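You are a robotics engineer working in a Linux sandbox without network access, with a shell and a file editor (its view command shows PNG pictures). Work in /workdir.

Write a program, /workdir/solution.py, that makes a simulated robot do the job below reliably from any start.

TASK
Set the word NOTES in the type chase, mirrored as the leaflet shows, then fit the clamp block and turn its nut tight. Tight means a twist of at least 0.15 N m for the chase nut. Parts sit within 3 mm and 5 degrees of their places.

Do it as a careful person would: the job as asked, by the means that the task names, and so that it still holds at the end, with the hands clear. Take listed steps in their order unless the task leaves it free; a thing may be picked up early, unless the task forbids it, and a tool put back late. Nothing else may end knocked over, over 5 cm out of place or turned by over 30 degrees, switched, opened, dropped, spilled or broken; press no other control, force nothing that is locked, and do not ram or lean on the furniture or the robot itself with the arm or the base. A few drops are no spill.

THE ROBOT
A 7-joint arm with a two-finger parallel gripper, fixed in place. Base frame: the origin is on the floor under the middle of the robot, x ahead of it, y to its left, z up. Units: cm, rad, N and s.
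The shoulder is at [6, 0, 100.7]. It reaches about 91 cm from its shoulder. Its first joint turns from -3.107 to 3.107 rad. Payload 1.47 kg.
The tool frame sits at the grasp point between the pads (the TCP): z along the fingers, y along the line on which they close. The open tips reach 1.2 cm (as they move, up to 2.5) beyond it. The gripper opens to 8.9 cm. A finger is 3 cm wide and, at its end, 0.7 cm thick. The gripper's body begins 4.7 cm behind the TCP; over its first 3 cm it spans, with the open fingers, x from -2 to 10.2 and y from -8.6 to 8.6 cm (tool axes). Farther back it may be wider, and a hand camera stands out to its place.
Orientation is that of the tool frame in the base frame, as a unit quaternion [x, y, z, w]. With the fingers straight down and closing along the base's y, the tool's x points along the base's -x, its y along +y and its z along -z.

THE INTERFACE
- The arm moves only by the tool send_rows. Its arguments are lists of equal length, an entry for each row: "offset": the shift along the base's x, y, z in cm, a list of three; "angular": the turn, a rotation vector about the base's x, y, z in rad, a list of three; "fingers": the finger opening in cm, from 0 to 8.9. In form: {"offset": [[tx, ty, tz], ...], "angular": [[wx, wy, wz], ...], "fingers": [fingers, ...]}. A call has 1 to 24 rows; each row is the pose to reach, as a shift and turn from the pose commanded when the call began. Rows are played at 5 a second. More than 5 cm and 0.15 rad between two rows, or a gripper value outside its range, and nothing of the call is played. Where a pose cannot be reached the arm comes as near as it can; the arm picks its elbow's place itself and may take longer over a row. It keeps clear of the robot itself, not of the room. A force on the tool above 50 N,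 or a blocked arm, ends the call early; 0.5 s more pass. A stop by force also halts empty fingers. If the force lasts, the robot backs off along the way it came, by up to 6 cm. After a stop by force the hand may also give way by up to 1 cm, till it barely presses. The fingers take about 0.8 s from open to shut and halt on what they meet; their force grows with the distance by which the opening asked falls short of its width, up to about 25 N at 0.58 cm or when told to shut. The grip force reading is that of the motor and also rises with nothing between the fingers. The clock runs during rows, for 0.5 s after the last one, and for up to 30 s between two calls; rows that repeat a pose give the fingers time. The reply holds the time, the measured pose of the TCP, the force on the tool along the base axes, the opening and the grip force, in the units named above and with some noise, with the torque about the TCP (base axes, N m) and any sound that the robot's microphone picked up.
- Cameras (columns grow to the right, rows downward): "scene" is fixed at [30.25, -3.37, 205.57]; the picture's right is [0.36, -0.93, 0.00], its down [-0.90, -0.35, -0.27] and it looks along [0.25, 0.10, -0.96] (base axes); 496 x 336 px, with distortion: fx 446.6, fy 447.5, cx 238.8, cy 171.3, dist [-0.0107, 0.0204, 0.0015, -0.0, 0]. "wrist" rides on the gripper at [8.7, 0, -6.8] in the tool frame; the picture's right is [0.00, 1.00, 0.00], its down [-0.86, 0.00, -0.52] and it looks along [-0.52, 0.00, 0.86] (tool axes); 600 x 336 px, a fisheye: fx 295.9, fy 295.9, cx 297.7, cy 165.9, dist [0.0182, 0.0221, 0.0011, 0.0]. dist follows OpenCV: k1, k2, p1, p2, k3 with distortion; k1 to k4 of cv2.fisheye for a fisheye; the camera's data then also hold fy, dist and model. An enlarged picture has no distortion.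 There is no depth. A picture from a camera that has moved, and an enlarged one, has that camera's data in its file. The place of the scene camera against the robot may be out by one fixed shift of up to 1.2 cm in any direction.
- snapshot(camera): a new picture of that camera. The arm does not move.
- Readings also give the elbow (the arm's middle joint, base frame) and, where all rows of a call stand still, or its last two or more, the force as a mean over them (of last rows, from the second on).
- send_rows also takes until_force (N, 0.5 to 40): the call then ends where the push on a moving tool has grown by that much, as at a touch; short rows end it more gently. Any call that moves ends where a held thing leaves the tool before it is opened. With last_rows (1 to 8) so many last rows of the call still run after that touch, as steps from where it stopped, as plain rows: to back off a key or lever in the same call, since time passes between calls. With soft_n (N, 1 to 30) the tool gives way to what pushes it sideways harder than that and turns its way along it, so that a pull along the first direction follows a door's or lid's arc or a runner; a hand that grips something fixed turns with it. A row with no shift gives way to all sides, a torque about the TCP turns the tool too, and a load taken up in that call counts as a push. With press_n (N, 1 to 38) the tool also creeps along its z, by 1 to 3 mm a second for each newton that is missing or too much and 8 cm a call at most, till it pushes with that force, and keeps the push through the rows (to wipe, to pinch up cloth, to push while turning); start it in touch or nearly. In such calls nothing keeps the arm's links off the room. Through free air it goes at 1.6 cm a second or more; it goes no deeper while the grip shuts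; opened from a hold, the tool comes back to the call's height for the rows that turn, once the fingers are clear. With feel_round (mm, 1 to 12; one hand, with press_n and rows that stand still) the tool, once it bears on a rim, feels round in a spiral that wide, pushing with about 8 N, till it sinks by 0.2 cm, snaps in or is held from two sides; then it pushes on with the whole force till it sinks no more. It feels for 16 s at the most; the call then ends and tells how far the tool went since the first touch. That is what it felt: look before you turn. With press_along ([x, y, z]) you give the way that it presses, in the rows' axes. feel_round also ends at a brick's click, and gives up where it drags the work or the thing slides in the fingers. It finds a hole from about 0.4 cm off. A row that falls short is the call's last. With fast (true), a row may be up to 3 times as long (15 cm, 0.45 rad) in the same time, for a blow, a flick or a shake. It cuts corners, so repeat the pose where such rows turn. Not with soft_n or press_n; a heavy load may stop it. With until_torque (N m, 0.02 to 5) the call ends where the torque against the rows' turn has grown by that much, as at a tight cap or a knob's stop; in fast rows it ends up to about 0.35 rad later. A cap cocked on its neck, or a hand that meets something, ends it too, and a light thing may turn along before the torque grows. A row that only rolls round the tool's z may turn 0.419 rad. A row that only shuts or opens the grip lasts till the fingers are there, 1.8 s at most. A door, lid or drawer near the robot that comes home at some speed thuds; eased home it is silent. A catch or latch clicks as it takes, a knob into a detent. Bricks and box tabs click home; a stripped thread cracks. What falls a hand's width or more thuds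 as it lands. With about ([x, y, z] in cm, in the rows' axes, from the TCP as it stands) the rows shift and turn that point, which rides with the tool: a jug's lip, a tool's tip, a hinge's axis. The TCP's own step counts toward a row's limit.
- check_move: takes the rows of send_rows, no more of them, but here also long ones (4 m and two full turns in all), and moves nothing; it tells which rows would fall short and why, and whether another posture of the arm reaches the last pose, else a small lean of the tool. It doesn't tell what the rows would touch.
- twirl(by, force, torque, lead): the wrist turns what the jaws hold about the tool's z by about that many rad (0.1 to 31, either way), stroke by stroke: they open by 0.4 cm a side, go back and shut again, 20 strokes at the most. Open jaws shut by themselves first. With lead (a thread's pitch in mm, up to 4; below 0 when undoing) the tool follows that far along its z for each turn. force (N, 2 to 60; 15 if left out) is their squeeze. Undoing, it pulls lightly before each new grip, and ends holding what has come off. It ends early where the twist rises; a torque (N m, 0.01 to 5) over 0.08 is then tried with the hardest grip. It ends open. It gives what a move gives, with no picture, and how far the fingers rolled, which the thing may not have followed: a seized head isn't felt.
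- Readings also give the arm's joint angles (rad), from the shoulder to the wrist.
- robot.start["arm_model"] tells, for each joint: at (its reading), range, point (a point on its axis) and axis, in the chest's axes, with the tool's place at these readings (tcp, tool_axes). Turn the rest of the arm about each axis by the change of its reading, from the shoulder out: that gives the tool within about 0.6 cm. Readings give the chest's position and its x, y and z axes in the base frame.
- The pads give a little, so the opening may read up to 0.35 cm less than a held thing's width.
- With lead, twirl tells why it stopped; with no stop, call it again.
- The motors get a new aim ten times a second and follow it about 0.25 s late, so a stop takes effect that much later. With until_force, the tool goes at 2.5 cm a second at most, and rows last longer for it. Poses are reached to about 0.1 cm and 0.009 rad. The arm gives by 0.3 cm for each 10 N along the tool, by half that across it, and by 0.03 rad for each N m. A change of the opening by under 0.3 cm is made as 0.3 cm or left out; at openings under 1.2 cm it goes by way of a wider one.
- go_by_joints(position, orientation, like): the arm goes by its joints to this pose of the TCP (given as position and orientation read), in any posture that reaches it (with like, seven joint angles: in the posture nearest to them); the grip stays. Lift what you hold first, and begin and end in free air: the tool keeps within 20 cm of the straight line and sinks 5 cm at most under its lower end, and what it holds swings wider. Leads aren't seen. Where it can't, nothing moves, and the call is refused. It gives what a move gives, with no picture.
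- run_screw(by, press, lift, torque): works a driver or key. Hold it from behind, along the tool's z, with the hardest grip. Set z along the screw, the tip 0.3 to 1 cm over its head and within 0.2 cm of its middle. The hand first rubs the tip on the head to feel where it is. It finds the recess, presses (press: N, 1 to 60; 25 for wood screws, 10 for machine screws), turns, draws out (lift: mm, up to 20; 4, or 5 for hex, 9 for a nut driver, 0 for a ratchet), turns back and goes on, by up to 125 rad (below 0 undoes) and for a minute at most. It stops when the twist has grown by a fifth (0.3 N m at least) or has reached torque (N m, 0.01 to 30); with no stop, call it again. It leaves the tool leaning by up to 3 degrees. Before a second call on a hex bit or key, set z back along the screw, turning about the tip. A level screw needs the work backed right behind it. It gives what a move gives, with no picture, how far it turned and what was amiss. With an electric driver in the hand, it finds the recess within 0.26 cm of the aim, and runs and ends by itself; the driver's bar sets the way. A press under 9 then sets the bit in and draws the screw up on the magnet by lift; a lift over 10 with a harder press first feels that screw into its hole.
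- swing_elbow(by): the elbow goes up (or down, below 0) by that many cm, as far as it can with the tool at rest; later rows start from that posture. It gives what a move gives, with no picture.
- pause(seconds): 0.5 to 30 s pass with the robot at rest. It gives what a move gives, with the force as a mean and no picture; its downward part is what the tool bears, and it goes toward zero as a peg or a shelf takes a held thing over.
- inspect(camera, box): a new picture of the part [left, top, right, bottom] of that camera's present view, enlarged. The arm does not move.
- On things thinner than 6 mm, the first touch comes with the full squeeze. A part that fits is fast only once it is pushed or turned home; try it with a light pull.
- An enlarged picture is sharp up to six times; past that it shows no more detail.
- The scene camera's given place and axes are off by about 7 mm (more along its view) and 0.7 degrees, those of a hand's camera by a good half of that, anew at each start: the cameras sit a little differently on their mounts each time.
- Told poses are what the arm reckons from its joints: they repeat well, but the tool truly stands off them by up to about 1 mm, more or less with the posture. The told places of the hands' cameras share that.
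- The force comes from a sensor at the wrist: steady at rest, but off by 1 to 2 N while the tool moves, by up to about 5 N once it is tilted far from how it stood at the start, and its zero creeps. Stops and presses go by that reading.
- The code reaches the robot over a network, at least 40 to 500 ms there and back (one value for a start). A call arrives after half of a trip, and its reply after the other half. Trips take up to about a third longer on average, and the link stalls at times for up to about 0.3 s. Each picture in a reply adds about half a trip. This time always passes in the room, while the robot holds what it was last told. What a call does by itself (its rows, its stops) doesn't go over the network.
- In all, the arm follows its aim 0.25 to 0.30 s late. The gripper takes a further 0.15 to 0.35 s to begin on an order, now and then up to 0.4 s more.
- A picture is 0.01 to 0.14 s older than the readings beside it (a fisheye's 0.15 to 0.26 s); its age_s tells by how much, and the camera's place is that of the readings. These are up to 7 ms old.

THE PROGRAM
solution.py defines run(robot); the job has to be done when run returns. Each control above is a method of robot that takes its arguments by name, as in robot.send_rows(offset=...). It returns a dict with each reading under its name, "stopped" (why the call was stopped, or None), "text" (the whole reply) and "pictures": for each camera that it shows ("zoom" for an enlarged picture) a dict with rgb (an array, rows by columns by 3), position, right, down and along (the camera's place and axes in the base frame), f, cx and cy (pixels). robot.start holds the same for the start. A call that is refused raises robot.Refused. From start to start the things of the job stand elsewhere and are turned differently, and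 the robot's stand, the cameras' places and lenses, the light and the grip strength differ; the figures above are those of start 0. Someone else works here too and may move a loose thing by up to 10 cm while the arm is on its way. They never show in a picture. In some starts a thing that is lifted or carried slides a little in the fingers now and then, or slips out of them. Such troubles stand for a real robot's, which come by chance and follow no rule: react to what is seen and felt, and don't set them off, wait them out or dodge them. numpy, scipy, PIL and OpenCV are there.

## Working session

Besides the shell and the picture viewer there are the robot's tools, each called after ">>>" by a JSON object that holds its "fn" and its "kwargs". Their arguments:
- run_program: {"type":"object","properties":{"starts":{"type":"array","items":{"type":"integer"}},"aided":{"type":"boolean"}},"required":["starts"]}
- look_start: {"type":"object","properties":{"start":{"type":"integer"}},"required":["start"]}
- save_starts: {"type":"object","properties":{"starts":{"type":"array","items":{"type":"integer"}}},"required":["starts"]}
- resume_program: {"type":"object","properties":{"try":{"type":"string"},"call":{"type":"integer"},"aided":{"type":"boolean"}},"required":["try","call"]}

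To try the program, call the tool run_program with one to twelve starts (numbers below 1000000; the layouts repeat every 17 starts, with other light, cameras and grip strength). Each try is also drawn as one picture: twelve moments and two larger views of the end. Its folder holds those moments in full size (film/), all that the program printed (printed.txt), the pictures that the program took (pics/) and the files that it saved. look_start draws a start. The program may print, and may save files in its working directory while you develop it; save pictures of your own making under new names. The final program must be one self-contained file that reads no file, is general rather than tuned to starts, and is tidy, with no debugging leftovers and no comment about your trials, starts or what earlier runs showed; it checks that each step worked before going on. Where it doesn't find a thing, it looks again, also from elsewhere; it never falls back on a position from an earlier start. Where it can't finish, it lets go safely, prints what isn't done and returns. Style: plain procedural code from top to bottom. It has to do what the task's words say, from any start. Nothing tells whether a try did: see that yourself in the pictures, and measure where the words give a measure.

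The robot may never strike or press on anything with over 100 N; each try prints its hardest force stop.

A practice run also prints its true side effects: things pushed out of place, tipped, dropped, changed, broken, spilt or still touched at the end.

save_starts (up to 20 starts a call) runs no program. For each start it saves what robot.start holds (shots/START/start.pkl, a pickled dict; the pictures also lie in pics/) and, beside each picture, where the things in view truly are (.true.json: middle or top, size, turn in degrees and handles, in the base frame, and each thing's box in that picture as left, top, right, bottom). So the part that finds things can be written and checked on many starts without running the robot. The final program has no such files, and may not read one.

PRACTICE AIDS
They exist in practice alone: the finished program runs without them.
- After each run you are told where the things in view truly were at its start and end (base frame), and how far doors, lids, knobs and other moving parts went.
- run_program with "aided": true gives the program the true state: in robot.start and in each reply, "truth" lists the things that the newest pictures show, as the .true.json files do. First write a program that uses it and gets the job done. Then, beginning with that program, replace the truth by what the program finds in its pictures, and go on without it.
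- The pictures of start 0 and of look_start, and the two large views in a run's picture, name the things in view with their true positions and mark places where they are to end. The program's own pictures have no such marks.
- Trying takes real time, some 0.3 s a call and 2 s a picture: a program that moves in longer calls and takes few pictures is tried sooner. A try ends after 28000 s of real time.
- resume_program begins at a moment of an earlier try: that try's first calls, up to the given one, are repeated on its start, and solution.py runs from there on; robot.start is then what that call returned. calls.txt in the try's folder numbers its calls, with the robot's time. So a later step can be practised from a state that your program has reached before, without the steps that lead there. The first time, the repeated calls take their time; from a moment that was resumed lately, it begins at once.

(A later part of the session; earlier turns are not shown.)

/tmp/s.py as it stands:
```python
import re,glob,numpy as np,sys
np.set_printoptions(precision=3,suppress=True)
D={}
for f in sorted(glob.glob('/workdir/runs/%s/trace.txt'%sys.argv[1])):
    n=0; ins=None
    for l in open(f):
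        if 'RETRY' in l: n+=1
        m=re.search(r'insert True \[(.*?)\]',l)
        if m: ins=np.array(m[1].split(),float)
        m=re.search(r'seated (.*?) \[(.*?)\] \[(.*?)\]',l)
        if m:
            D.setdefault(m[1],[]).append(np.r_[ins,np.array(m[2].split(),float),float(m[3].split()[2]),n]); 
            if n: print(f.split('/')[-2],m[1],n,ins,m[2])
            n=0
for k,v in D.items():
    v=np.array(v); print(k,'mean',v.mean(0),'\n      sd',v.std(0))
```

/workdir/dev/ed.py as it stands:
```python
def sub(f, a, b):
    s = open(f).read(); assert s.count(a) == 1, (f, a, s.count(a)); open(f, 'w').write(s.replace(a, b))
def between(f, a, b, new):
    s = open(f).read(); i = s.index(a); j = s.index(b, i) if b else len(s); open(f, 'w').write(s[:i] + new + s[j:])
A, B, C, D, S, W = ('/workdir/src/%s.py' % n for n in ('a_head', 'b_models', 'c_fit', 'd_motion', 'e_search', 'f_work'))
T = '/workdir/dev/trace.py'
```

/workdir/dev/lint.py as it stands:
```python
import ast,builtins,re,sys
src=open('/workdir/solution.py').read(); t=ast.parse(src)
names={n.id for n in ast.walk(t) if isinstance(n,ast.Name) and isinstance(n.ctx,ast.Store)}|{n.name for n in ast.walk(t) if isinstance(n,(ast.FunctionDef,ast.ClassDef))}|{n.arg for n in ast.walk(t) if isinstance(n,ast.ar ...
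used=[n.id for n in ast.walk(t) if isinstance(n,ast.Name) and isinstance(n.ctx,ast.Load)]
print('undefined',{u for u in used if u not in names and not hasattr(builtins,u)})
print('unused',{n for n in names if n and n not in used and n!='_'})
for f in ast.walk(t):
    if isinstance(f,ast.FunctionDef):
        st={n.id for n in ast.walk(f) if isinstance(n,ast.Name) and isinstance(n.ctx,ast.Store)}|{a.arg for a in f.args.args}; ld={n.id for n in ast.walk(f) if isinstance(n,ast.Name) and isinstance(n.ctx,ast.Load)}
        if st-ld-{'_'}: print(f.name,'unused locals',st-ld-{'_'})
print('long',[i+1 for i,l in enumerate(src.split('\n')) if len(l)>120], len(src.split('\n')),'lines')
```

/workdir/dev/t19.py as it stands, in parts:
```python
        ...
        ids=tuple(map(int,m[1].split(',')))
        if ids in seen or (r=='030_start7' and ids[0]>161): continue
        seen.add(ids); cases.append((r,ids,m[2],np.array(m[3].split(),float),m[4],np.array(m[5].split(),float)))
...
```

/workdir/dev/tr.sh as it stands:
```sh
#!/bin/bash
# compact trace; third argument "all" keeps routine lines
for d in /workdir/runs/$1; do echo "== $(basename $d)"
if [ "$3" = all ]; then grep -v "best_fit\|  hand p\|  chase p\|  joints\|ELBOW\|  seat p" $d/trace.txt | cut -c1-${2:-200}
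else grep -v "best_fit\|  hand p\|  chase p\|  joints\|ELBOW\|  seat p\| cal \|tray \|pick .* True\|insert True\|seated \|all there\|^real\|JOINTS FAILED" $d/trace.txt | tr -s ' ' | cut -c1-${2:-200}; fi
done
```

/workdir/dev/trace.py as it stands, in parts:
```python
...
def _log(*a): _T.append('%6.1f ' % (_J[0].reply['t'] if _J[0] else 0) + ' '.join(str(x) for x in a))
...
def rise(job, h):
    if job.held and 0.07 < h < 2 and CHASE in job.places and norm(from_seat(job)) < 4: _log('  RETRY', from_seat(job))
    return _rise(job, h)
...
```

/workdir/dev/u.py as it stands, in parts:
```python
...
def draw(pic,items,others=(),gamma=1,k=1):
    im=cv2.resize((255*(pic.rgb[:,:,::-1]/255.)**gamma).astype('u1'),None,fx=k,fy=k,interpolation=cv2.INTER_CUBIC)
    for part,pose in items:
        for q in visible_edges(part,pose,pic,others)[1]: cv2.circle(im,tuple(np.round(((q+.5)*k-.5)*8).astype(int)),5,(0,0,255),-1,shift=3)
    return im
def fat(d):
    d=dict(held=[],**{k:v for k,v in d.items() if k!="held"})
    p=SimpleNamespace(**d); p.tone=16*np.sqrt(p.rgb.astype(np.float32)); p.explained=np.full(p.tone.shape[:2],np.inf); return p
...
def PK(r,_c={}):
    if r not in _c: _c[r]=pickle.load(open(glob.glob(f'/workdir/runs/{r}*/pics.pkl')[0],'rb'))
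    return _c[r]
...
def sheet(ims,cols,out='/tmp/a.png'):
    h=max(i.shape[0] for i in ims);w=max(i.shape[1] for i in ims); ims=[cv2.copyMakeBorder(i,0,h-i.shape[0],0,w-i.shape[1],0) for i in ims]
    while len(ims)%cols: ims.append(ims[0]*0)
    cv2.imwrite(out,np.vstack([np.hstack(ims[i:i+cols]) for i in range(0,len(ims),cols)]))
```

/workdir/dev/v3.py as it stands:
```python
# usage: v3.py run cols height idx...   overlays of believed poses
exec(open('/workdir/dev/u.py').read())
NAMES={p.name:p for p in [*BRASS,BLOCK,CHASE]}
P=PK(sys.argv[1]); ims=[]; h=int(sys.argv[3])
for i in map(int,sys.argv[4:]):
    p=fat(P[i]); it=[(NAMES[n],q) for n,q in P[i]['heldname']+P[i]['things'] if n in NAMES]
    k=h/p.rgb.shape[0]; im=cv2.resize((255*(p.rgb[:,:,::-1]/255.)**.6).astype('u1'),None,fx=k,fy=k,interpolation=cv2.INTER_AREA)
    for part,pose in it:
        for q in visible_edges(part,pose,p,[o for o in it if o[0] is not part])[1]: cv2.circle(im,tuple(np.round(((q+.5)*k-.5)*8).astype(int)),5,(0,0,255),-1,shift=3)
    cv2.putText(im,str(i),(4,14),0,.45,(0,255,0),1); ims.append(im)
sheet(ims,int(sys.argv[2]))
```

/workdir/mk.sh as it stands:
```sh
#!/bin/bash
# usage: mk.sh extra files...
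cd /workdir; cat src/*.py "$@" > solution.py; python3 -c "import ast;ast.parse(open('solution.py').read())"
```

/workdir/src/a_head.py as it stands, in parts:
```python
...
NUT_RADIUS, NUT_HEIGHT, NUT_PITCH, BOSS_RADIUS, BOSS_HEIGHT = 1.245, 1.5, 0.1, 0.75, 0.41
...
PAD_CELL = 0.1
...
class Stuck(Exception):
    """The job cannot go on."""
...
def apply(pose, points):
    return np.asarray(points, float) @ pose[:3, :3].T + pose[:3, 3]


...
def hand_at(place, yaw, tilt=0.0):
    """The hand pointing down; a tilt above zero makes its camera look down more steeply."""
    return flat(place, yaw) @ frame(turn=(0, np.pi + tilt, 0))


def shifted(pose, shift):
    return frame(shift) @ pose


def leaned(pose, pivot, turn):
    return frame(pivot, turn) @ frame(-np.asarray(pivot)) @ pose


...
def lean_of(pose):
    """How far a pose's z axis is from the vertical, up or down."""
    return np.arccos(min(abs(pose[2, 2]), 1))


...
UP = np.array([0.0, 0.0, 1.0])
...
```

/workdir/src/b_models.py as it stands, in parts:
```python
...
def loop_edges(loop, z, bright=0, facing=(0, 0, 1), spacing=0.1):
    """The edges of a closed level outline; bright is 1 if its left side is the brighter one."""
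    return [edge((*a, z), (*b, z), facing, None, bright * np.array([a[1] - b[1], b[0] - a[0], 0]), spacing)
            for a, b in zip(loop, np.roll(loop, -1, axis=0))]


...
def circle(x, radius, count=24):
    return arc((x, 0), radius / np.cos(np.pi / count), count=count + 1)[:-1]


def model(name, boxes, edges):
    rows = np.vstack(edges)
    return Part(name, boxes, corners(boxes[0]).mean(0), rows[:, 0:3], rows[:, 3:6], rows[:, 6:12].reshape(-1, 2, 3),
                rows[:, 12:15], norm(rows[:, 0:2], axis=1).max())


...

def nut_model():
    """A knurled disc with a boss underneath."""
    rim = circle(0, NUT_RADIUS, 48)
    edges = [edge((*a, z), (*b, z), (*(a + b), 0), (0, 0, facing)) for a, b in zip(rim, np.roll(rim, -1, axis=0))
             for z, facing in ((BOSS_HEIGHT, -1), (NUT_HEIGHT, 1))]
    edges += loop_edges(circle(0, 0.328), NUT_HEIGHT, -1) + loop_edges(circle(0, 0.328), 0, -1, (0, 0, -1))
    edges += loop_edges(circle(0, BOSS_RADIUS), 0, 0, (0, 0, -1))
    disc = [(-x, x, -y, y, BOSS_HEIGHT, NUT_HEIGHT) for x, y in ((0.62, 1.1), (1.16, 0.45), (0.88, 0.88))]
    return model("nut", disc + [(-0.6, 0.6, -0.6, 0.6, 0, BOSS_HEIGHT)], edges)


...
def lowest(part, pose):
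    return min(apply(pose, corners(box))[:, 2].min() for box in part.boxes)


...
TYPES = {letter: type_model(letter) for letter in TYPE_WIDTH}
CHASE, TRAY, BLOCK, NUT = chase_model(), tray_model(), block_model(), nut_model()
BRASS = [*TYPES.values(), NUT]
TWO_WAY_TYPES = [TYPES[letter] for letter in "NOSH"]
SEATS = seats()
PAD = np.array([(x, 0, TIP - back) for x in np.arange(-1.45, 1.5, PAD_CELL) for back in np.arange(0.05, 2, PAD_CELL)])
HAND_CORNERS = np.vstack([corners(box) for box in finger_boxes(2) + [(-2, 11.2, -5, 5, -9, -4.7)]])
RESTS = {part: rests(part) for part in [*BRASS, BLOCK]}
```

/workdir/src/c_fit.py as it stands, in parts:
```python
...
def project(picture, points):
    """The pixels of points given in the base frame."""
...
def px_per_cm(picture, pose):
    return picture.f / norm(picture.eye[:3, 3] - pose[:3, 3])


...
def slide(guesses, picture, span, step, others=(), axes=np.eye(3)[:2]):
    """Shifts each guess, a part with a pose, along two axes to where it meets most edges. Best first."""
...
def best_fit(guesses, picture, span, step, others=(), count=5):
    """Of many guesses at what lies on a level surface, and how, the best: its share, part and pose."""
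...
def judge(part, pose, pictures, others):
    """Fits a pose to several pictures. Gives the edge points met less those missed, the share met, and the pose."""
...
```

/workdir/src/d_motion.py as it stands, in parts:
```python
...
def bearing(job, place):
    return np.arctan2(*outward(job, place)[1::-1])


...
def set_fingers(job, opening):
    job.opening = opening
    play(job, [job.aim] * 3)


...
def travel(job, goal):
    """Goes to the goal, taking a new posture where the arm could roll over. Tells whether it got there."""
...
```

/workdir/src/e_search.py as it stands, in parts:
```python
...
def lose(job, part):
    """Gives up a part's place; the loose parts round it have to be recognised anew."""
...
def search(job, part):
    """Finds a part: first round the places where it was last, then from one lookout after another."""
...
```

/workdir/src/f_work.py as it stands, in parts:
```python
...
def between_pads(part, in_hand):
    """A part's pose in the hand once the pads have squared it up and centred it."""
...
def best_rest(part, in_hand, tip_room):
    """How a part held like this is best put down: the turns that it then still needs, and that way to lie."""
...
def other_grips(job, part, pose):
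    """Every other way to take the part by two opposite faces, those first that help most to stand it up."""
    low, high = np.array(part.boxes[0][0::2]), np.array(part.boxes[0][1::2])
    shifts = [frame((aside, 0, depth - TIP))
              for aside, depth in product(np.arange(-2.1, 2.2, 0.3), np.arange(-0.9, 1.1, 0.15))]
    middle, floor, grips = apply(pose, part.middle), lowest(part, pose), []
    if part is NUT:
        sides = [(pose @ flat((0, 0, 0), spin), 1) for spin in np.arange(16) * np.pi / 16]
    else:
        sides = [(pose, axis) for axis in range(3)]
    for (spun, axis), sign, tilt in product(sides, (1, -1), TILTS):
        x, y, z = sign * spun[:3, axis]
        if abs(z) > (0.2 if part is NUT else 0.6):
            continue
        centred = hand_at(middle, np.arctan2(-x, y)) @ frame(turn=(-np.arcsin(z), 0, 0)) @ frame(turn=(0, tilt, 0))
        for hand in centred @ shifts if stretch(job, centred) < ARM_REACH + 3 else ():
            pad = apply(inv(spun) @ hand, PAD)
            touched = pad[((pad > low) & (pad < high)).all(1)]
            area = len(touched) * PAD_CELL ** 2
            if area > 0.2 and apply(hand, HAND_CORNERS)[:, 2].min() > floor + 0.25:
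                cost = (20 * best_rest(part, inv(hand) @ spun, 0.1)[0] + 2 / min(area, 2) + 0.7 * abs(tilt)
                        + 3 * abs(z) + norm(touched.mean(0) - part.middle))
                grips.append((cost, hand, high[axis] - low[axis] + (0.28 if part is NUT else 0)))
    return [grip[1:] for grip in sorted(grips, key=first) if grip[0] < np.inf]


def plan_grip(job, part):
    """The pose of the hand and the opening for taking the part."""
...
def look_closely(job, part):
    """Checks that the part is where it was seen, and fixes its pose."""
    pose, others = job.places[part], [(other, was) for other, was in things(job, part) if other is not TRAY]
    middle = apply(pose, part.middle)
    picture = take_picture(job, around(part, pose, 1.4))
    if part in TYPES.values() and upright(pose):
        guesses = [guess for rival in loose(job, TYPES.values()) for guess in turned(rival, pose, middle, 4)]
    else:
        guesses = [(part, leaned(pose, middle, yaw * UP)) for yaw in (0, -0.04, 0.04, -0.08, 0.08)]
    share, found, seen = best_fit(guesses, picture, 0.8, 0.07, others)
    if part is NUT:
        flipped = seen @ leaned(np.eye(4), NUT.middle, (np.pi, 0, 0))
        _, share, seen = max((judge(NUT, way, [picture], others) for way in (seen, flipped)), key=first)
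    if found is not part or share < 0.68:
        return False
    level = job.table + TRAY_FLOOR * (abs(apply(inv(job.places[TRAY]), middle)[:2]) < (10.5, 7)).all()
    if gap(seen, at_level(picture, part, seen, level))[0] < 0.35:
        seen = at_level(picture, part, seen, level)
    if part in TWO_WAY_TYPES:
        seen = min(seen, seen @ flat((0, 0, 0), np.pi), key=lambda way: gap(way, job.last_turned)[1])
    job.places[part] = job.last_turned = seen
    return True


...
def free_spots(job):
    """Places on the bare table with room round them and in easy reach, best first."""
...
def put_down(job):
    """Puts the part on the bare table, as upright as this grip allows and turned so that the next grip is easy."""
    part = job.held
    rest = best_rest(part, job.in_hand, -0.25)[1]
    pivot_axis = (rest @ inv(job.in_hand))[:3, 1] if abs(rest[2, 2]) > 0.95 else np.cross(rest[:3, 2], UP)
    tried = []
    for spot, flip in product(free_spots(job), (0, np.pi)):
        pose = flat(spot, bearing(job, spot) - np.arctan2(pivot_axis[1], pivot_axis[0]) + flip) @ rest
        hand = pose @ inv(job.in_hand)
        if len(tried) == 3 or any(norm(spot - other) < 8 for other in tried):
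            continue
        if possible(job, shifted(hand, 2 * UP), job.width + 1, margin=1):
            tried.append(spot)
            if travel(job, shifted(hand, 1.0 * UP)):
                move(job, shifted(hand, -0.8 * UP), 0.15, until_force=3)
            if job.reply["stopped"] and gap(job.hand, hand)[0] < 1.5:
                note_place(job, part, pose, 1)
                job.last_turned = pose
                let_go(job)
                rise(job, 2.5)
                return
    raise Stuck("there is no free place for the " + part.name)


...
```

```bash
cd /workdir && dev/tr.sh '032_start15' 170 | awk '$1>500' | grep -v "CANNOT" | head -60; grep -h "PLAY short\|TRAVEL FAILED\|TEXT" runs/032*/trace.txt | tr -s ' ' | cut -c1-220 | head -20
```

```text
== 032_start15
 557.1 SLID p77 [0.54 0.99 0.99 0.99 0.99 0.99 0.98] [-0.23 -0. -0.09] [-0.2 0.8 -0.2] 1.89
 561.0 SLID p78 [0.56 0.94 0.94 0.9 0.94 0.94 0.94] [ 0.09 0. -0.23] [ 0.1 -2.4 0.4] 1.89
 603.5 SLID p81 [0.47 0.89 0.9 0.89 0.89 0.9 0.89] [-0.22 -0.01 -0.09] [-0.2 0.6 -0. ] 1.89
 606.2 SLIP stopped in row 6: the held thing left the tool; the commanded pose is now the measured one 0.0 dict_values([[array([59.83, -0.22, 80.74])]])
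 640.1 ANYWAY [90, 91, 92] type N [63.12 3.72 74.32] 0.91 mid [62.79 3.51 74.84] up [-0. -1. 0.01] z [ 0.82 -0.57 0.01]
 640.1 GRIP type N lean 0.25 roll 0.00 3.3000000000000003
 674.7 GRIP type N lean 0.25 roll 0.00 3.3000000000000003
 701.0 PUT DOWN [51.13 2.94 79.74] lean 0.26 [0.194, 0.379, -0.129, 2.04, 0.04, 0.983, -0.03]
 701.0 GRIP type N lean 0.50 roll 0.00 2.7800000000000002
 707.8 GRIP type N lean 0.50 roll -0.00 2.7800000000000002
 716.6 SLID p96 [0.97 0.97 0.97 0.97 0.97 0.84 0.97] [ 0.01 0.11 -0.21] [ 0. -0.4 -0.1] 1.68
 736.0 PUT DOWN [51.06 0.56 79.45] lean 1.08 [-0.48, 0.62, 0.084, 1.953, 0.887, 1.358, -2.602]
 745.6 pick type N False 3.99
 864.8 SLID p119 [0.33 0.69 0.46 0.55 0.89 0.73 0.57] [-0.25 0. -0.48] [0.2 8.2 0.4] 1.89
 864.8 insert False [ 0.56 -0.03 4.14]
 879.0 PUT DOWN [ 52.58 -37.38 80.64] lean 0.15 [-0.648, 0.616, 0.019, 1.662, -0.209, 0.881, -1.401]
 905.6 SLIP stopped in row 4: the held thing left the tool; the commanded pose is now the measured one 0.0 dict_values([[array([ 54.45, -31.61, 81.12])]])
 952.7 felt [0.03 0. 0. ] [-0.4, -0.5, -1.3]
 991.2 RETRY [-0.01 -0.02 0.64]
1178.1 twist 0.390 turns 6.06 0.41/2.31
 237.3 PLAY short None [2.47 2.22] [0.7, 1.3, -0.2] [-0.593, 1.319, 0.154, 0.374, 0.164, 1.955, 0.583]
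 504.9 TRAVEL FAILED [ 39.57 -35.15 79.63] [121.2 -70.4 62.3] None
 931.0 TRAVEL FAILED [ 52.06 -13.98 79.63] [141.3 -43.1 72.7] None
1545.0 PLAY short stopped in row 3: the held thing left the tool; the commanded pose is now the measured one [0.02 0. ] [-1.2, 1.3, -1.1] [0.007, 0.686, -0.18, 1.984, -1.267, 1.084, 2.59]
1545.0 TEXT ['stopped in row 3: the held thing left the tool; the commanded pose is now the measured one']
```

```bash
cd /workdir && awk '$1>1060 && $1<1470' runs/032_start7/trace.txt | tr -s ' ' | grep -v "joints\|ELBOW\|CANNOT" | cut -c1-150
```

```text
1063.3 best_fit p138 nut 1.00 [71.39 -4.7 73.83] [ 0. -0. 0.]
1071.8 pick nut True 2.32
1071.8 hand p139 [0.96 1. 1. 1. 1. 1. 1. ] [ 0.02 0.03 -0. ] [0.8 0. 0.1] 2.32
1078.4 DROP nut of 6 9 [ 62.98 -10.39 80.5 ] in chase [3.43 2.16 6.52] in tray [27.23 12.73]
1086.3 best_fit p141 nut 0.90 [ 66.28 -10.76 73.64] [ 0. -0. 0.]
1097.8 best_fit p142 nut 0.89 [ 66.23 -10.74 73.43] [ 0. -0. -2.3]
1113.8 pick nut True 2.32
1113.8 SLID p143 [0.46 0.92 0.92 0.92 0.92 0.92 0.92] [-0.05 0. 0.31] [-0.1 -0. -0.1] 2.32
1128.3 PUT DOWN [ 53.53 -26.72 79.54] lean 0.00 [-0.56, 0.48, 0.052, 1.922, -0.035, 0.745, -1.527]
1128.3 GRIP nut lean 1.12 roll 0.00 3.5800000000000005
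1139.3 best_fit p144 nut 0.91 [ 53.07 -27.51 75.42] [-157.8 -86.5 -0. ]
1139.3 GRIP nut lean 1.12 roll 0.00 3.5800000000000005
1152.5 pick nut False 3.6
1160.1 best_fit p146 nut 0.84 [ 53.89 -26.79 73.69] [-0. -0. 0.]
1160.1 best_fit p147 type H 0.05 [ 45.69 -23.31 74.28] [ -0. 0. -106.1]
1175.8 best_fit p148 nut 0.90 [ 53.8 -26.7 73.45] [0. 0. 0.]
1175.8 GRIP nut lean 1.12 roll 0.00 3.5800000000000005
1199.7 pick nut True 2.32
1199.7 SLID p149 [0.34 0.92 0.92 0.92 0.92 0.92 0.92] [0.26 0.02 0.02] [-0.2 0.3 -0.9] 2.32
1216.1 PUT DOWN [ 51.93 -29.56 79.76] lean 0.46 [-0.771, 0.555, 0.052, 1.815, 0.527, 0.949, 1.031]
1216.1 GRIP nut lean 0.50 roll 0.00 3.5800000000000005
1225.4 best_fit p150 nut 0.95 [ 52.51 -28.43 74.99] [-46.4 81.1 46.4]
1225.4 GRIP nut lean 1.12 roll -0.00 3.5800000000000005
1243.3 pick nut True 2.32
1243.3 hand p151 [0.67 0.76 0.74 0.75 0.67 0.76 0.74] [-0.07 -0.01 0.12] [ 0. 1.6 -0. ] 2.32
1259.1 PUT DOWN [ 51.93 -28.11 79.43] lean 0.47 [-0.298, 0.536, -0.105, 1.866, -0.527, 0.908, -1.018]
1264.1 best_fit p152 nut 0.91 [ 51.03 -29.51 73.46] [ 0. 0. -118.7]
1264.1 GRIP nut lean 1.12 roll -0.00 3.5800000000000005
1286.9 pick nut True 2.32
1286.9 SLID p153 [0.31 0.9 0.9 0.9 0.9 0.9 0.79] [0.25 0.02 0.02] [-0.4 0.2 -0.5] 2.32
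1303.0 PUT DOWN [ 49.88 -29.52 79.81] lean 0.45 [-0.789, 0.499, 0.049, 1.904, 0.539, 0.909, 1.016]
1303.0 GRIP nut lean 0.50 roll 0.00 3.5800000000000005
1312.2 best_fit p154 nut 0.95 [ 50.44 -28.34 74.99] [-45.4 81.4 45.4]
1312.2 GRIP nut lean 1.12 roll 0.00 3.5800000000000005
1329.5 pick nut True 2.32
1329.5 hand p155 [0.34 0.76 0.72 0.76 0.74 0.72 0.76] [-0.08 -0. 0.17] [ 0. 0.7 -0.1] 2.32
1345.4 PUT DOWN [ 51.9 -28.21 79.42] lean 0.46 [-0.311, 0.532, -0.096, 1.871, -0.529, 0.901, -1.019]
1350.5 best_fit p156 nut 0.89 [ 51.05 -29.59 73.48] [ 0. 0. -125.6]
1350.5 GRIP nut lean 1.12 roll -0.00 3.5800000000000005
1375.1 pick nut False 3.6
1381.4 best_fit p158 nut 0.85 [ 50.93 -30.62 73.69] [-0. -0. -0.]
1394.9 best_fit p159 nut 0.91 [ 50.86 -30.57 73.45] [ 0. -0. 4.6]
1394.9 GRIP nut lean 1.12 roll -0.00 3.5800000000000005
1416.0 pick nut False 3.6
1424.4 best_fit p161 nut 0.90 [ 50.92 -29.47 73.75] [-0. -0. -0.]
1438.2 best_fit p162 nut 0.90 [ 50.84 -29.36 73.46] [ 0. -0. -4.6]
1438.2 GRIP nut lean 1.12 roll 0.00 3.5800000000000005
1460.2 pick nut False 3.6
1467.7 best_fit p164 nut 0.83 [ 51.69 -28.58 73.71] [-0. -0. -0.]
1467.7 best_fit p165 type H 0.10 [ 45.2 -25. 74.24] [ 0. -0. 77.7]
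```

```bash
cd /workdir && python3 dev/v3.py 032_start7 5 300 148 149 150 151 152 153 154 155 156 159
```

```text
(no output)
```

View /tmp/a.png

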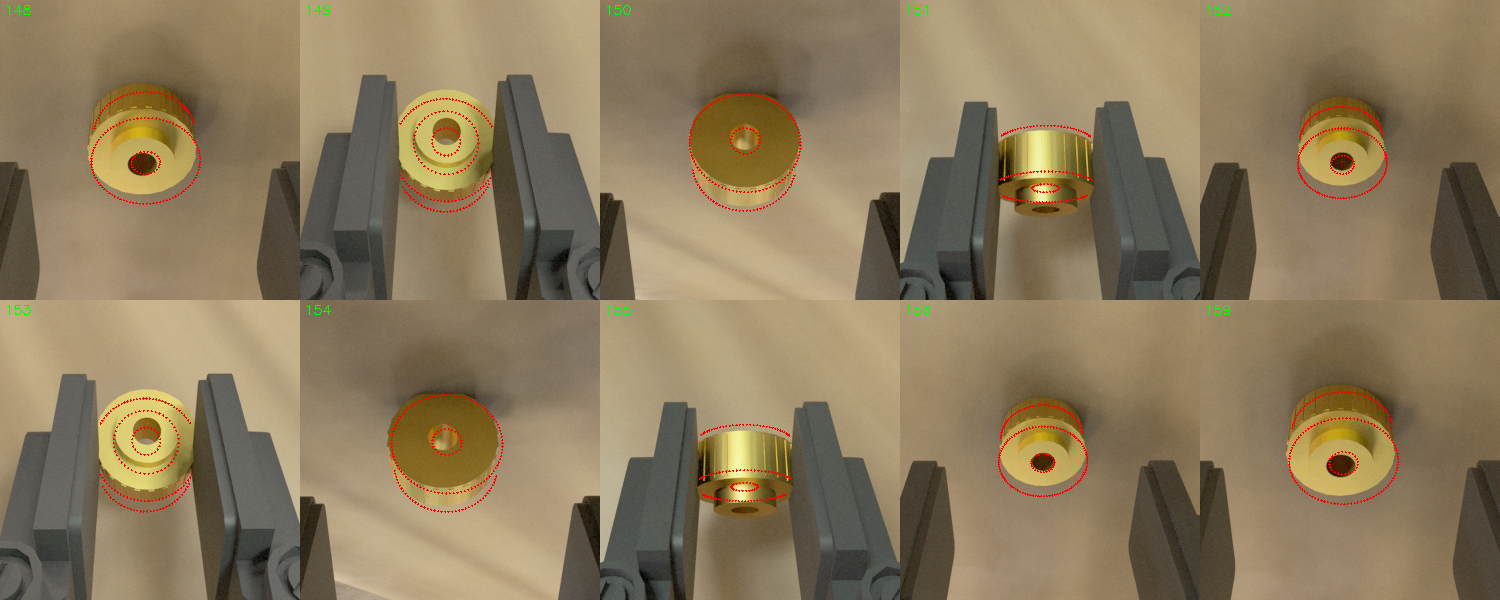

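```bash
cd /workdir && cat > /tmp/t6.py <<'EOF'
exec(open('/workdir/dev/u.py').read())
NAMES={p.name:p for p in [*BRASS,BLOCK,CHASE,TRAY]}
P=PK('032_start7'); ims=[]
for i in (138,142,144,148,150,152,154,156,159,162):
    d=P[i]; p=fat(d); pose=dict(d['things'])['nut']; middle=apply(pose,NUT.middle)
    g=[(NUT,leaned(pose,middle,y*UP)) for y in (0,-.04,.04,-.08,.08)]
    s,_,seen=best_fit(g,p,.8,.07,[])
    fl=seen@leaned(np.eye(4),NUT.middle,(np.pi,0,0))
    R=[judge(NUT,w,[p],[]) for w in (seen,fl)]
    print(i,' | '.join('%.0f %.2f mid %s low %.2f z %s'%(r[0],r[1],apply(r[2],NUT.middle).round(2),lowest(NUT,r[2])-d['table'],r[2][:3,2].round(2)) for r in R))
    if i in (148,150,154): ims+=[draw(p,[(NUT,r[2])],k=330/p.rgb.shape[0]) for r in R]
sheet(ims,6)
d=P[148]; job=SimpleNamespace(places={NAMES[n]:q for n,q in d['things']},seated={},table=d['table'],shoulder=np.array([6,0,100.7]),out_of_reach=[]); job.leaflet,job.leaflet_half=d['leaflet']
for t,rest in RESTS[NUT]:
    q=shifted(rest,(53,-27,d['table'])); job.places[NUT]=q
    h,o=plan_grip(job,NUT); ih=between_pads(NUT,inv(h)@q); pad=apply(inv(ih),PAD); b=NUT.boxes[0]
    tc=pad[(abs(pad[:,0])<.62)&(pad[:,2]>b[4])&(pad[:,2]<b[5])]
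    print(t,'lean %.2f'%lean_of(h),len(tc),tc.min(0),tc.max(0),tc.mean(0),'tip',apply(h,HAND_CORNERS)[:,2].min()-d['table'])
EOF
python3 /tmp/t6.py
```

```text
138 163 0.99 mid [71.39 -4.69 74.81] low -0.13 z [-0.   -0.01  1.  ] | 84 0.69 mid [71.39 -4.69 74.81] low 0.27 z [ 0.    0.01 -1.  ]
142 129 0.89 mid [ 66.23 -10.74  74.4 ] low -0.54 z [-0. -0.  1.] | 167 0.89 mid [ 66.22 -10.74  74.38] low -0.14 z [-0.  0. -1.]
144 168 0.90 mid [ 53.08 -27.51  74.46] low -0.07 z [ 0.01  0.   -1.  ] | 130 0.91 mid [ 53.08 -27.51  74.46] low -0.47 z [-0.01 -0.    1.  ]
148 132 0.90 mid [ 53.8  -26.7   74.41] low -0.52 z [ 0. -0.  1.] | 155 0.86 mid [ 53.8  -26.71  74.4 ] low -0.12 z [-0. -0. -1.]
150 145 0.94 mid [ 52.99 -27.61  74.99] low -0.15 z [ 0.51  0.86 -0.  ] | 156 0.87 mid [ 52.99 -27.6   74.99] low -0.15 z [-0.51 -0.86  0.  ]
152 135 0.91 mid [ 51.03 -29.51  74.43] low -0.51 z [ 0. -0.  1.] | 155 0.86 mid [ 51.03 -29.51  74.41] low -0.11 z [ 0.  0. -1.]
154 146 0.94 mid [ 50.94 -27.53  74.99] low -0.15 z [ 0.53  0.85 -0.  ] | 180 0.92 mid [ 50.94 -27.52  74.99] low -0.15 z [-0.53 -0.85  0.  ]
156 124 0.87 mid [ 51.05 -29.58  74.43] low -0.50 z [ 0. -0.  1.] | 157 0.87 mid [ 51.05 -29.59  74.42] low -0.10 z [ 0. -0. -1.]
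159 131 0.90 mid [ 50.86 -30.56  74.41] low -0.52 z [ 0. -0.  1.] | 160 0.87 mid [ 50.86 -30.57  74.4 ] low -0.12 z [ 0.  0. -1.]
162 132 0.90 mid [ 50.84 -29.35  74.42] low -0.51 z [-0. -0.  1.] | 160 0.87 mid [ 50.84 -29.36  74.41] low -0.11 z [ 0.  0. -1.]
0 lean 0.00 108 [-0.55 -0.    0.65] [0.55 0.   1.45] [ 0.   -0.    1.05] tip 0.5635714285714215
1 lean 0.50 31 [0.139 0.    0.552] [0.619 0.    1.486] [0.436 0.    1.136] tip 0.33656950459757695
1 lean 0.50 31 [ 0.139 -0.     0.552] [ 0.619 -0.     1.486] [ 0.436 -0.     1.136] tip 0.33656950459757695
2 lean 1.12 25 [-0.61  -0.     0.444] [-0.163 -0.     1.028] [-0.419 -0.     0.697] tip 0.3898033121156885
```

View /tmp/a.png

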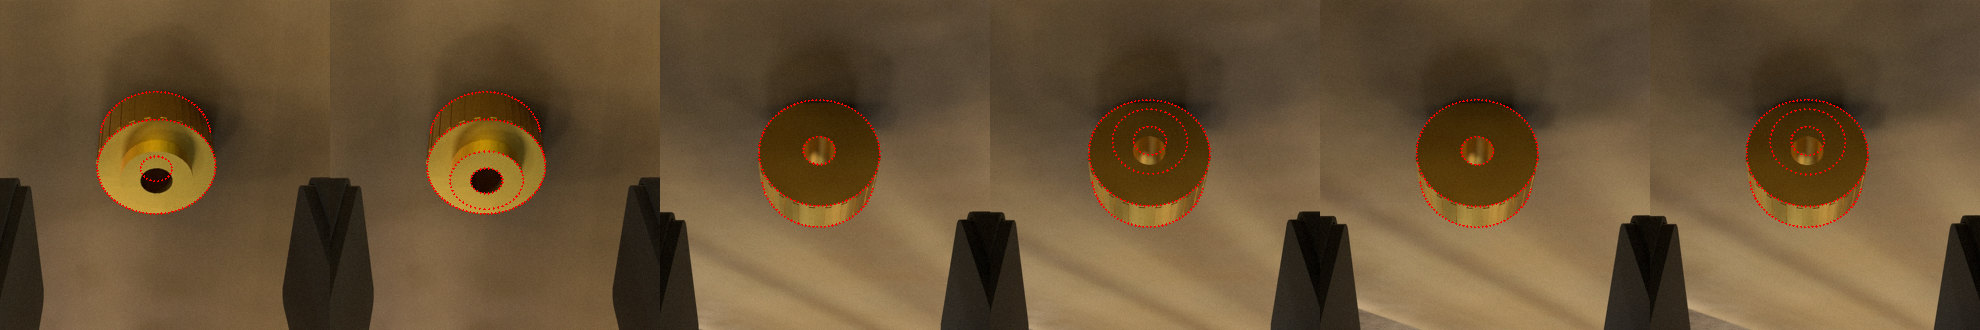

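```bash
cd /workdir && cat > /tmp/e.py <<'EOF'
exec(open('/workdir/dev/ed.py').read())
sub(B, '''def nut_model():
    """A knurled disc with a boss underneath."""''', '''def bore_edges():
    mouth = circle(0, 0.328, 28)
    return loop_edges(mouth, NUT_HEIGHT, -1) + loop_edges(mouth, 0, -1, (0, 0, -1))


def nut_model():
    """A knurled disc with a boss underneath."""''')
sub(B, '''    edges += loop_edges(circle(0, 0.328), NUT_HEIGHT, -1) + loop_edges(circle(0, 0.328), 0, -1, (0, 0, -1))
    edges += loop_edges(circle(0, BOSS_RADIUS), 0, 0, (0, 0, -1))
''', '''    edges += bore_edges() + loop_edges(circle(0, BOSS_RADIUS), 0, 0, (0, 0, -1))
''')
sub(B, "BRASS = [*TYPES.values(), NUT]\n", 'BORE = model("bore", NUT.boxes, bore_edges())\nBRASS = [*TYPES.values(), NUT]\n')
sub(W, '''        flipped = seen @ leaned(np.eye(4), NUT.middle, (np.pi, 0, 0))
        _, share, seen = max((judge(NUT, way, [picture], others) for way in (seen, flipped)), key=first)
''', '''        flipped = seen @ leaned(np.eye(4), NUT.middle, (np.pi, 0, 0))
        seen = slide([(BORE, seen), (BORE, flipped)], picture, 0.04, 0.04)[0][1]
        _, share, seen = judge(NUT, seen, [picture], others)
''')
sub(W, '''            area = len(touched) * PAD_CELL ** 2
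            if area > 0.2 and apply(hand, HAND_CORNERS)[:, 2].min() > floor + 0.25:
                cost = (20 * best_rest(part, inv(hand) @ spun, 0.1)[0] + 2 / min(area, 2) + 0.7 * abs(tilt)
''', '''            area, tip_room = len(touched) * PAD_CELL ** 2, 0.1
            if part is NUT:  # pads that lie to one side of its middle would squeeze it out
                area, tip_room = area - abs(np.sign(touched[:, 0]).sum()) * PAD_CELL ** 2, -0.4
            if area > 0.2 and apply(hand, HAND_CORNERS)[:, 2].min() > floor + 0.25:
                cost = (20 * best_rest(part, inv(hand) @ spun, tip_room)[0] + 2 / min(area, 2) + 0.7 * abs(tilt)
''')
sub(W, "rest = best_rest(part, job.in_hand, -0.25)[1]", "rest = best_rest(part, job.in_hand, -0.7 if part is NUT else -0.3)[1]")
EOF
python3 /tmp/e.py; cat > /tmp/t7.py <<'EOF'
exec(open('/workdir/dev/u.py').read())
import re
NAMES={p.name:p for p in [*BRASS,BLOCK,CHASE,TRAY]}
ims=[]
for f in sorted(glob.glob('/workdir/runs/03[0-2]*/trace.txt')):
    r=f.split('/')[-2]; L=open(f).read().split('\n'); ids=[]; last=None
    for l in L:
        m=re.search(r'best_fit p(\d+) nut',l)
        if m: last=int(m[1])
        if 'pick nut' in l: ids.append(last)
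    if len(ids)==1 and not r.endswith(('42','45')): continue
    if r=='030_start7': ids=ids[:6]
    P=PK(r)
    for i in ids:
        d=P[i]; p=fat(d); pose=dict(d['things']).get('nut')
        if pose is None: continue
        middle=apply(pose,NUT.middle)
        s,_,seen=best_fit([(NUT,leaned(pose,middle,y*UP)) for y in (0,-.04,.04,-.08,.08)],p,.8,.07,[])
        fl=seen@leaned(np.eye(4),NUT.middle,(np.pi,0,0))
        q=slide([(BORE,seen),(BORE,fl)],p,.04,.04)[0][1]; _,s,q=judge(NUT,q,[p],[])
        im=draw(p,[(NUT,q)],gamma=.7); u=project(p,apply(q,NUT.middle)); h=int(1.8*px_per_cm(p,q))
        im=cv2.resize(cv2.getRectSubPix(im,(2*h,2*h),tuple(map(float,u))),(150,150),interpolation=cv2.INTER_AREA); cv2.putText(im,'%s:%d %.2f'%(r[9:],i,s),(2,12),0,.4,(0,255,0),1); ims.append(im)
sheet(ims,10)
d=PK('032_start7')[148]; job=SimpleNamespace(places={NAMES[n]:q for n,q in d['things']},seated={},table=d['table'],shoulder=np.array([6,0,100.7]),out_of_reach=[]); job.leaflet,job.leaflet_half=d['leaflet']
for t,rest in RESTS[NUT]:
    q=shifted(rest,(53,-27,d['table'])); job.places[NUT]=q
    h,o=plan_grip(job,NUT); ih=between_pads(NUT,inv(h)@q); pad=apply(inv(ih),PAD); b=NUT.boxes[0]
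    tc=pad[(abs(pad[:,0])<.62)&(pad[:,2]>b[4])&(pad[:,2]<b[5])]; n,rs=best_rest(NUT,ih,-.7)
    print(t,'lean %.2f'%lean_of(h),len(tc),tc.min(0),tc.max(0),'tip',apply(h,HAND_CORNERS)[:,2].min()-d['table'],'then',n,apply(rs@inv(ih),HAND_CORNERS)[:,2].min())
EOF
python3 /tmp/t7.py
```

```text
0 lean 0.00 108 [-0.55 -0.    0.65] [0.55 0.   1.45] tip 0.5635714285714215 then 0 0.5635714285714228
1 lean 0.95 67 [-0.616 -0.     0.618] [ 0.581 -0.     1.49 ] tip 0.40673616171622484 then 0 -0.3543343616378736
1 lean 0.00 130 [-0.6    0.     0.505] [0.6   0.    1.405] tip 0.3735714285714238 then 1 0.3735714285714282
2 lean 1.12 43 [-0.608 -0.     0.414] [0.373 0.    0.954] tip 0.4637763439441187 then 1 -0.3584200230350092
```

View /tmp/a.png

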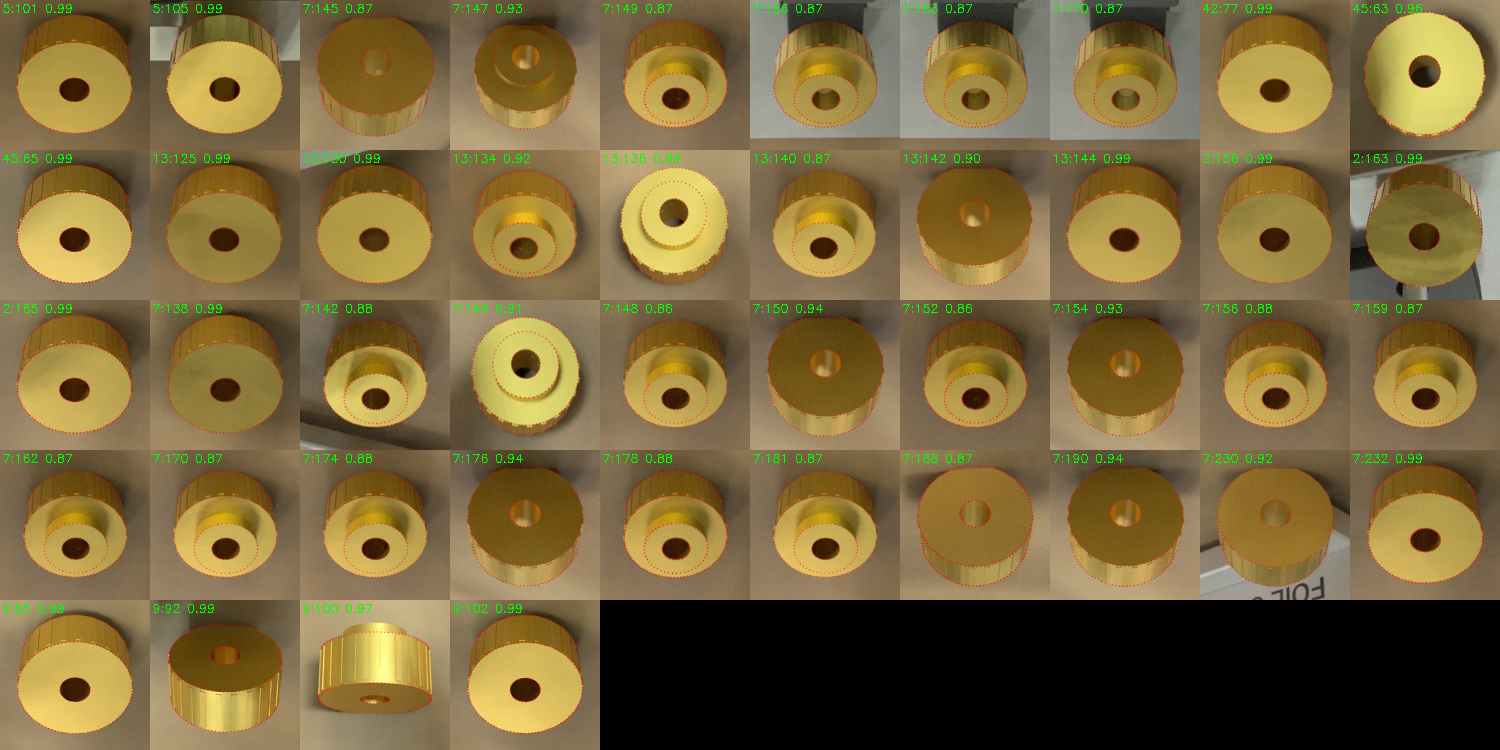

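```bash
cd /workdir && cat > dev/nutdrop.py <<'EOF'

# ---- dev: tumble the nut a few times, skip the rest
_rng = np.random.default_rng(); _left = [4]
def set_word(job): pass
_sp = set_part
def set_part(job, part):
    if part is NUT:
        while True:
            try: return _sp(job, part)
            except _Again: pass
class _Again(Exception): pass
def insert(job):
    _log('UPRIGHT IN HAND')
    if not _left[0]: raise Stuck('test over')
    _left[0] -= 1
    spot = free_spots(job)[0]
    travel(job, hand_at(spot + (4.5 + 2 * _rng.random()) * UP, bearing(job, spot) + np.pi + _rng.uniform(-1, 1), _rng.uniform(.9, 1.1)))
    place = apply(job.hand @ job.in_hand, NUT.middle); job.held = None; set_fingers(job, 4); rise(job, 3)
    _log('DROP', place); lose(job, NUT); job.hints[NUT] = [place]
    raise _Again
EOF
./mk.sh && python3 dev/lint.py && ./mk.sh dev/trace.py dev/nutdrop.py
```

```text
undefined set()
unused {'run', 'tangent'}
long [] 1643 lines
```

>>> {"fn": "run_program", "kwargs": {"starts": [7,13,6,11]}}

```text
start 7: the program ran to its end; ended at 405 s after 199 calls; force stops 0; side effects: none; picture: runs/033_start7/film.png
truly, at the start (base frame, cm): letter s type middle [54.4, 12.0, 75.7], turned -94.0 degrees; letter e type middle [48.6, 24.9, 75.7], turned -94.0 degrees; letter t type middle [55.1, 22.0, 75.7], turned -94.0 degrees; letter o type middle [48.0, 14.9, 75.7], turned -94.0 degrees; letter n type middle [47.6, 9.9, 75.7], turned -94.0 degrees; clamp block middle [57.3, -34.2, 75.5], turned 90.0 degrees; chase nut middle [71.4, -4.8, 74.7], turned -156.0 degrees; type chase middle [60.8, -7.0, 75.8], turned -90.0 degrees; letter h type middle [54.7, 17.0, 75.7], turned -94.0 degrees; type tray middle [51.4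, 17.2, 74.5], turned -94.0 degrees; letter m type middle [48.3, 19.9, 75.7], turned -94.0 degrees
truly, at the end (base frame, cm): letter s type middle [54.4, 12.0, 75.7], turned -94.0 degrees; letter e type middle [48.6, 24.9, 75.7], turned -94.0 degrees; letter t type middle [55.1, 22.0, 75.7], turned -94.0 degrees; letter o type middle [48.0, 14.9, 75.7], turned -94.0 degrees; letter n type middle [47.6, 9.9, 75.7], turned -94.0 degrees; clamp block middle [57.3, -34.2, 75.5], turned 90.0 degrees; chase nut middle [51.0, -23.6, 74.7], turned -168.0 degrees; type chase middle [60.8, -7.0, 75.8], turned -90.0 degrees; leaflet middle [86.0, -3.7, 87.3], turned -91.0 degrees; letter h type middle [54.7, 17.0, 75.7], turned -94.0 degrees
The nut is not where it was seen.
The nut has slipped out of the fingers.
Stopped: test over
Not done: the type S is not in its place; the type E is not in its place; the type T is not in its place; the type O is not in its place; the type N is not in its place; the clamp block is not in its place; the nut is not in its place; the nut is not tight

start 13: the program ran to its end; ended at 1040 s after 476 calls; force stops 0; side effects: none; picture: runs/033_start13/film.png
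truly, at the start (base frame, cm): letter s type middle [61.2, 20.0, 75.7], turned -101.0 degrees; letter e type middle [57.1, 33.5, 75.7], turned -101.0 degrees; letter t type middle [63.1, 29.8, 75.7], turned -101.0 degrees; letter o type middle [55.2, 23.7, 75.7], turned -101.0 degrees; letter n type middle [54.3, 18.8, 75.7], turned -101.0 degrees; clamp block middle [47.4, 2.4, 75.5], turned 0.0 degrees; chase nut middle [67.8, 2.2, 74.7], turned -165.0 degrees; type chase middle [60.8, -2.0, 75.8], turned -90.0 degrees; letter m type middle [56.2, 28.6, 75.7], turned -101.0 degrees; type tray middle [58.9, 25.5, 74.5], turned -101.0 degrees; letter h type middle [62.2, 24.9, 75.7], turned -101.0 degrees
truly, at the end (base frame, cm): letter s type middle [61.2, 20.0, 75.7], turned -101.0 degrees; letter e type middle [57.1, 33.5, 75.7], turned -101.0 degrees; letter t type middle [63.1, 29.8, 75.7], turned -101.0 degrees; letter o type middle [55.2, 23.7, 75.7], turned -101.0 degrees; letter n type middle [54.3, 18.8, 75.7], turned -101.0 degrees; clamp block middle [47.4, 2.4, 75.5], turned 0.0 degrees; chase nut middle [60.5, -24.9, 75.2], turned 156.0 degrees; type chase middle [60.8, -2.0, 75.8], turned -90.0 degrees; leaflet middle [82.5, -2.8, 87.3], turned -92.0 degrees
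The nut has slipped out of the fingers.
The nut has slipped out of the fingers.
The nut has slipped out of the fingers.
The nut has slipped out of the fingers.
Stopped: the nut would not go in
Not done: the type S is not in its place; the type E is not in its place; the type T is not in its place; the type O is not in its place; the type N is not in its place; the clamp block is not in its place; the nut is not in its place; the nut is not tight

start 6: the program ran to its end; ended at 509 s after 240 calls; force stops 0; side effects: none; picture: runs/033_start6/film.png
truly, at the start (base frame, cm): letter s type middle [62.7, 16.3, 75.7], turned -87.0 degrees; letter e type middle [55.3, 28.4, 75.7], turned -87.0 degrees; letter t type middle [62.1, 26.3, 75.7], turned -87.0 degrees; letter o type middle [55.9, 18.4, 75.7], turned -87.0 degrees; letter n type middle [56.2, 13.4, 75.7], turned -87.0 degrees; clamp block middle [70.1, -2.9, 75.5], turned -124.0 degrees; chase nut middle [45.1, -10.3, 74.7], turned -43.0 degrees; type chase middle [60.8, -2.0, 75.8], turned -90.0 degrees; letter m type middle [55.6, 23.4, 75.7], turned -87.0 degrees; type tray middle [59.1, 21.1, 74.5], turned -87.0 degrees; letter h type middle [62.4, 21.3, 75.7], turned -87.0 degrees
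truly, at the end (base frame, cm): letter s type middle [62.7, 16.3, 75.7], turned -87.0 degrees; letter e type middle [55.3, 28.4, 75.7], turned -87.0 degrees; letter t type middle [62.1, 26.3, 75.7], turned -87.0 degrees; letter o type middle [55.9, 18.4, 75.7], turned -87.0 degrees; letter n type middle [56.2, 13.4, 75.7], turned -87.0 degrees; clamp block middle [70.1, -2.9, 75.5], turned -124.0 degrees; chase nut middle [56.2, -24.2, 74.7], turned 151.0 degrees; type chase middle [60.8, -2.0, 75.8], turned -90.0 degrees; leaflet middle [86.0, -3.3, 87.3], turned -89.0 degrees
Stopped: test over
Not done: the type S is not in its place; the type E is not in its place; the type T is not in its place; the type O is not in its place; the type N is not in its place; the clamp block is not in its place; the nut is not in its place; the nut is not tight

start 11: the program ran to its end; ended at 476 s after 222 calls; force stops 0; side effects: none; picture: runs/033_start11/film.png
truly, at the start (base frame, cm): letter s type middle [35.9, 55.1, 75.7], turned -53.0 degrees; letter e type middle [23.1, 61.1, 75.7], turned -53.0 degrees; letter t type middle [29.9, 63.1, 75.7], turned -53.0 degrees; letter o type middle [29.1, 53.1, 75.7], turned -53.0 degrees; letter n type middle [32.1, 49.1, 75.7], turned -53.0 degrees; clamp block middle [58.4, 21.8, 75.5], turned -146.0 degrees; chase nut middle [79.4, 38.8, 74.7], turned -118.0 degrees; letter m type middle [26.1, 57.1, 75.7], turned -53.0 degrees; type tray middle [30.3, 57.1, 74.5], turned -53.0 degrees; letter h type middle [32.9, 59.1, 75.7], turned -53.0 degrees; type chase middle [51.5, 41.6, 75.8], turned -45.0 degrees
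truly, at the end (base frame, cm): letter s type middle [35.9, 55.1, 75.7], turned -53.0 degrees; letter e type middle [23.1, 61.1, 75.7], turned -53.0 degrees; letter t type middle [29.9, 63.1, 75.7], turned -53.0 degrees; letter o type middle [29.1, 53.1, 75.7], turned -53.0 degrees; letter n type middle [32.1, 49.1, 75.7], turned -53.0 degrees; clamp block middle [58.4, 21.8, 75.5], turned -146.0 degrees; chase nut middle [68.4, 9.5, 74.7], turned 85.0 degrees; type chase middle [51.5, 41.6, 75.8], turned -45.0 degrees
The nut has slipped out of the fingers.
Stopped: test over
Not done: the type S is not in its place; the type E is not in its place; the type T is not in its place; the type O is not in its place; the type N is not in its place; the clamp block is not in its place; the nut is not in its place; the nut is not tight
```

```bash
cd /workdir && for s in 13 7 6 11; do echo "== $s"; grep -h "UPRIGHT\|DROP\|pick nut\|PUT DOWN\|SLIP\|ANYWAY\|FAILED \[ *[0-9.]* *-*[0-9.]* *[0-9.]*\] \[\|GRIP\|SLID" runs/033_start$s/trace.txt | tr -s ' ' | sed 's/^ //' | awk '{t=$1; $1=""; k=substr($0,1,60); if ($2=="GRIP") g=$5; else if ($2=="pick") printf "%s pick(%s,%s) ", int(t), g, $4; else if ($2=="PUT") {for(i=1;i<=NF;i++) if($i=="lean") printf "put(%s) ", $(i+1); g=0} else if ($2=="DROP") {printf "DROP\n"; g=0} else printf "%s ", $2}'; echo; done
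```

```text
== 13
92 pick(,True) UPRIGHT SLIP ANYWAY 168 pick(0.95,True) put(0.63) 198 pick(0,True) UPRIGHT SLIP 259 pick(1.12,True) SLID put(0.46) 304 pick(0,True) SLID put(0.01) 342 pick(0,True) SLID SLIP 387 pick(1.12,True) put(0.45) 433 pick(0,True) SLID put(0.01) 472 pick(0,True) SLID put(0.00) 501 pick(0,True) SLIP ANYWAY 545 pick(0,True) put(0.01) 585 pick(0,True) SLID put(0.01) 615 pick(0,True) put(0.01) 640 pick(0,True) put(0.01) 673 pick(0,True) put(0.01) 712 pick(0,True) SLID put(0.01) 751 pick(0,True) SLID put(0.02) 790 pick(0,True) put(0.02) 829 pick(0,True) put(0.01) 868 pick(0,True) put(0.01) 907 pick(0,True) SLID put(0.01) 946 pick(0,True) SLID put(0.01) 985 pick(0,True) SLID put(0.02) 1024 pick(0,True) SLID put(0.01) 
== 7
98 pick(,True) UPRIGHT DROP
135 pick(0,False) 168 pick(0,True) UPRIGHT SLIP 201 pick(0,True) UPRIGHT DROP
246 pick(0,True) UPRIGHT TRAVEL DROP
ANYWAY 320 pick(0.08,True) SLID put(0.00) 355 pick(1.12,True) put(0.46) 388 pick(0,True) UPRIGHT put(0.01) 
== 6
114 pick(,True) SLID UPRIGHT TRAVEL DROP
163 pick(0,True) UPRIGHT DROP
215 pick(0,True) UPRIGHT DROP
ANYWAY 286 pick(0.03,True) put(0.00) 319 pick(1.12,True) put(0.46) 353 pick(0,True) UPRIGHT TRAVEL DROP
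ANYWAY 427 pick(0,True) SLID put(0.01) 458 pick(1.12,True) put(0.46) 492 pick(0,True) UPRIGHT put(0.02) 
== 11
98 pick(0.95,True) put(0.94) 128 pick(0,True) UPRIGHT DROP
SLIP 200 pick(0,True) UPRIGHT DROP
ANYWAY 280 pick(0.95,True) put(0.63) 319 pick(0,True) UPRIGHT DROP
360 pick(0,True) SLID UPRIGHT DROP
ANYWAY 428 pick(1.12,True) put(0.46) 460 pick(0,True) UPRIGHT put(0.02) 
```

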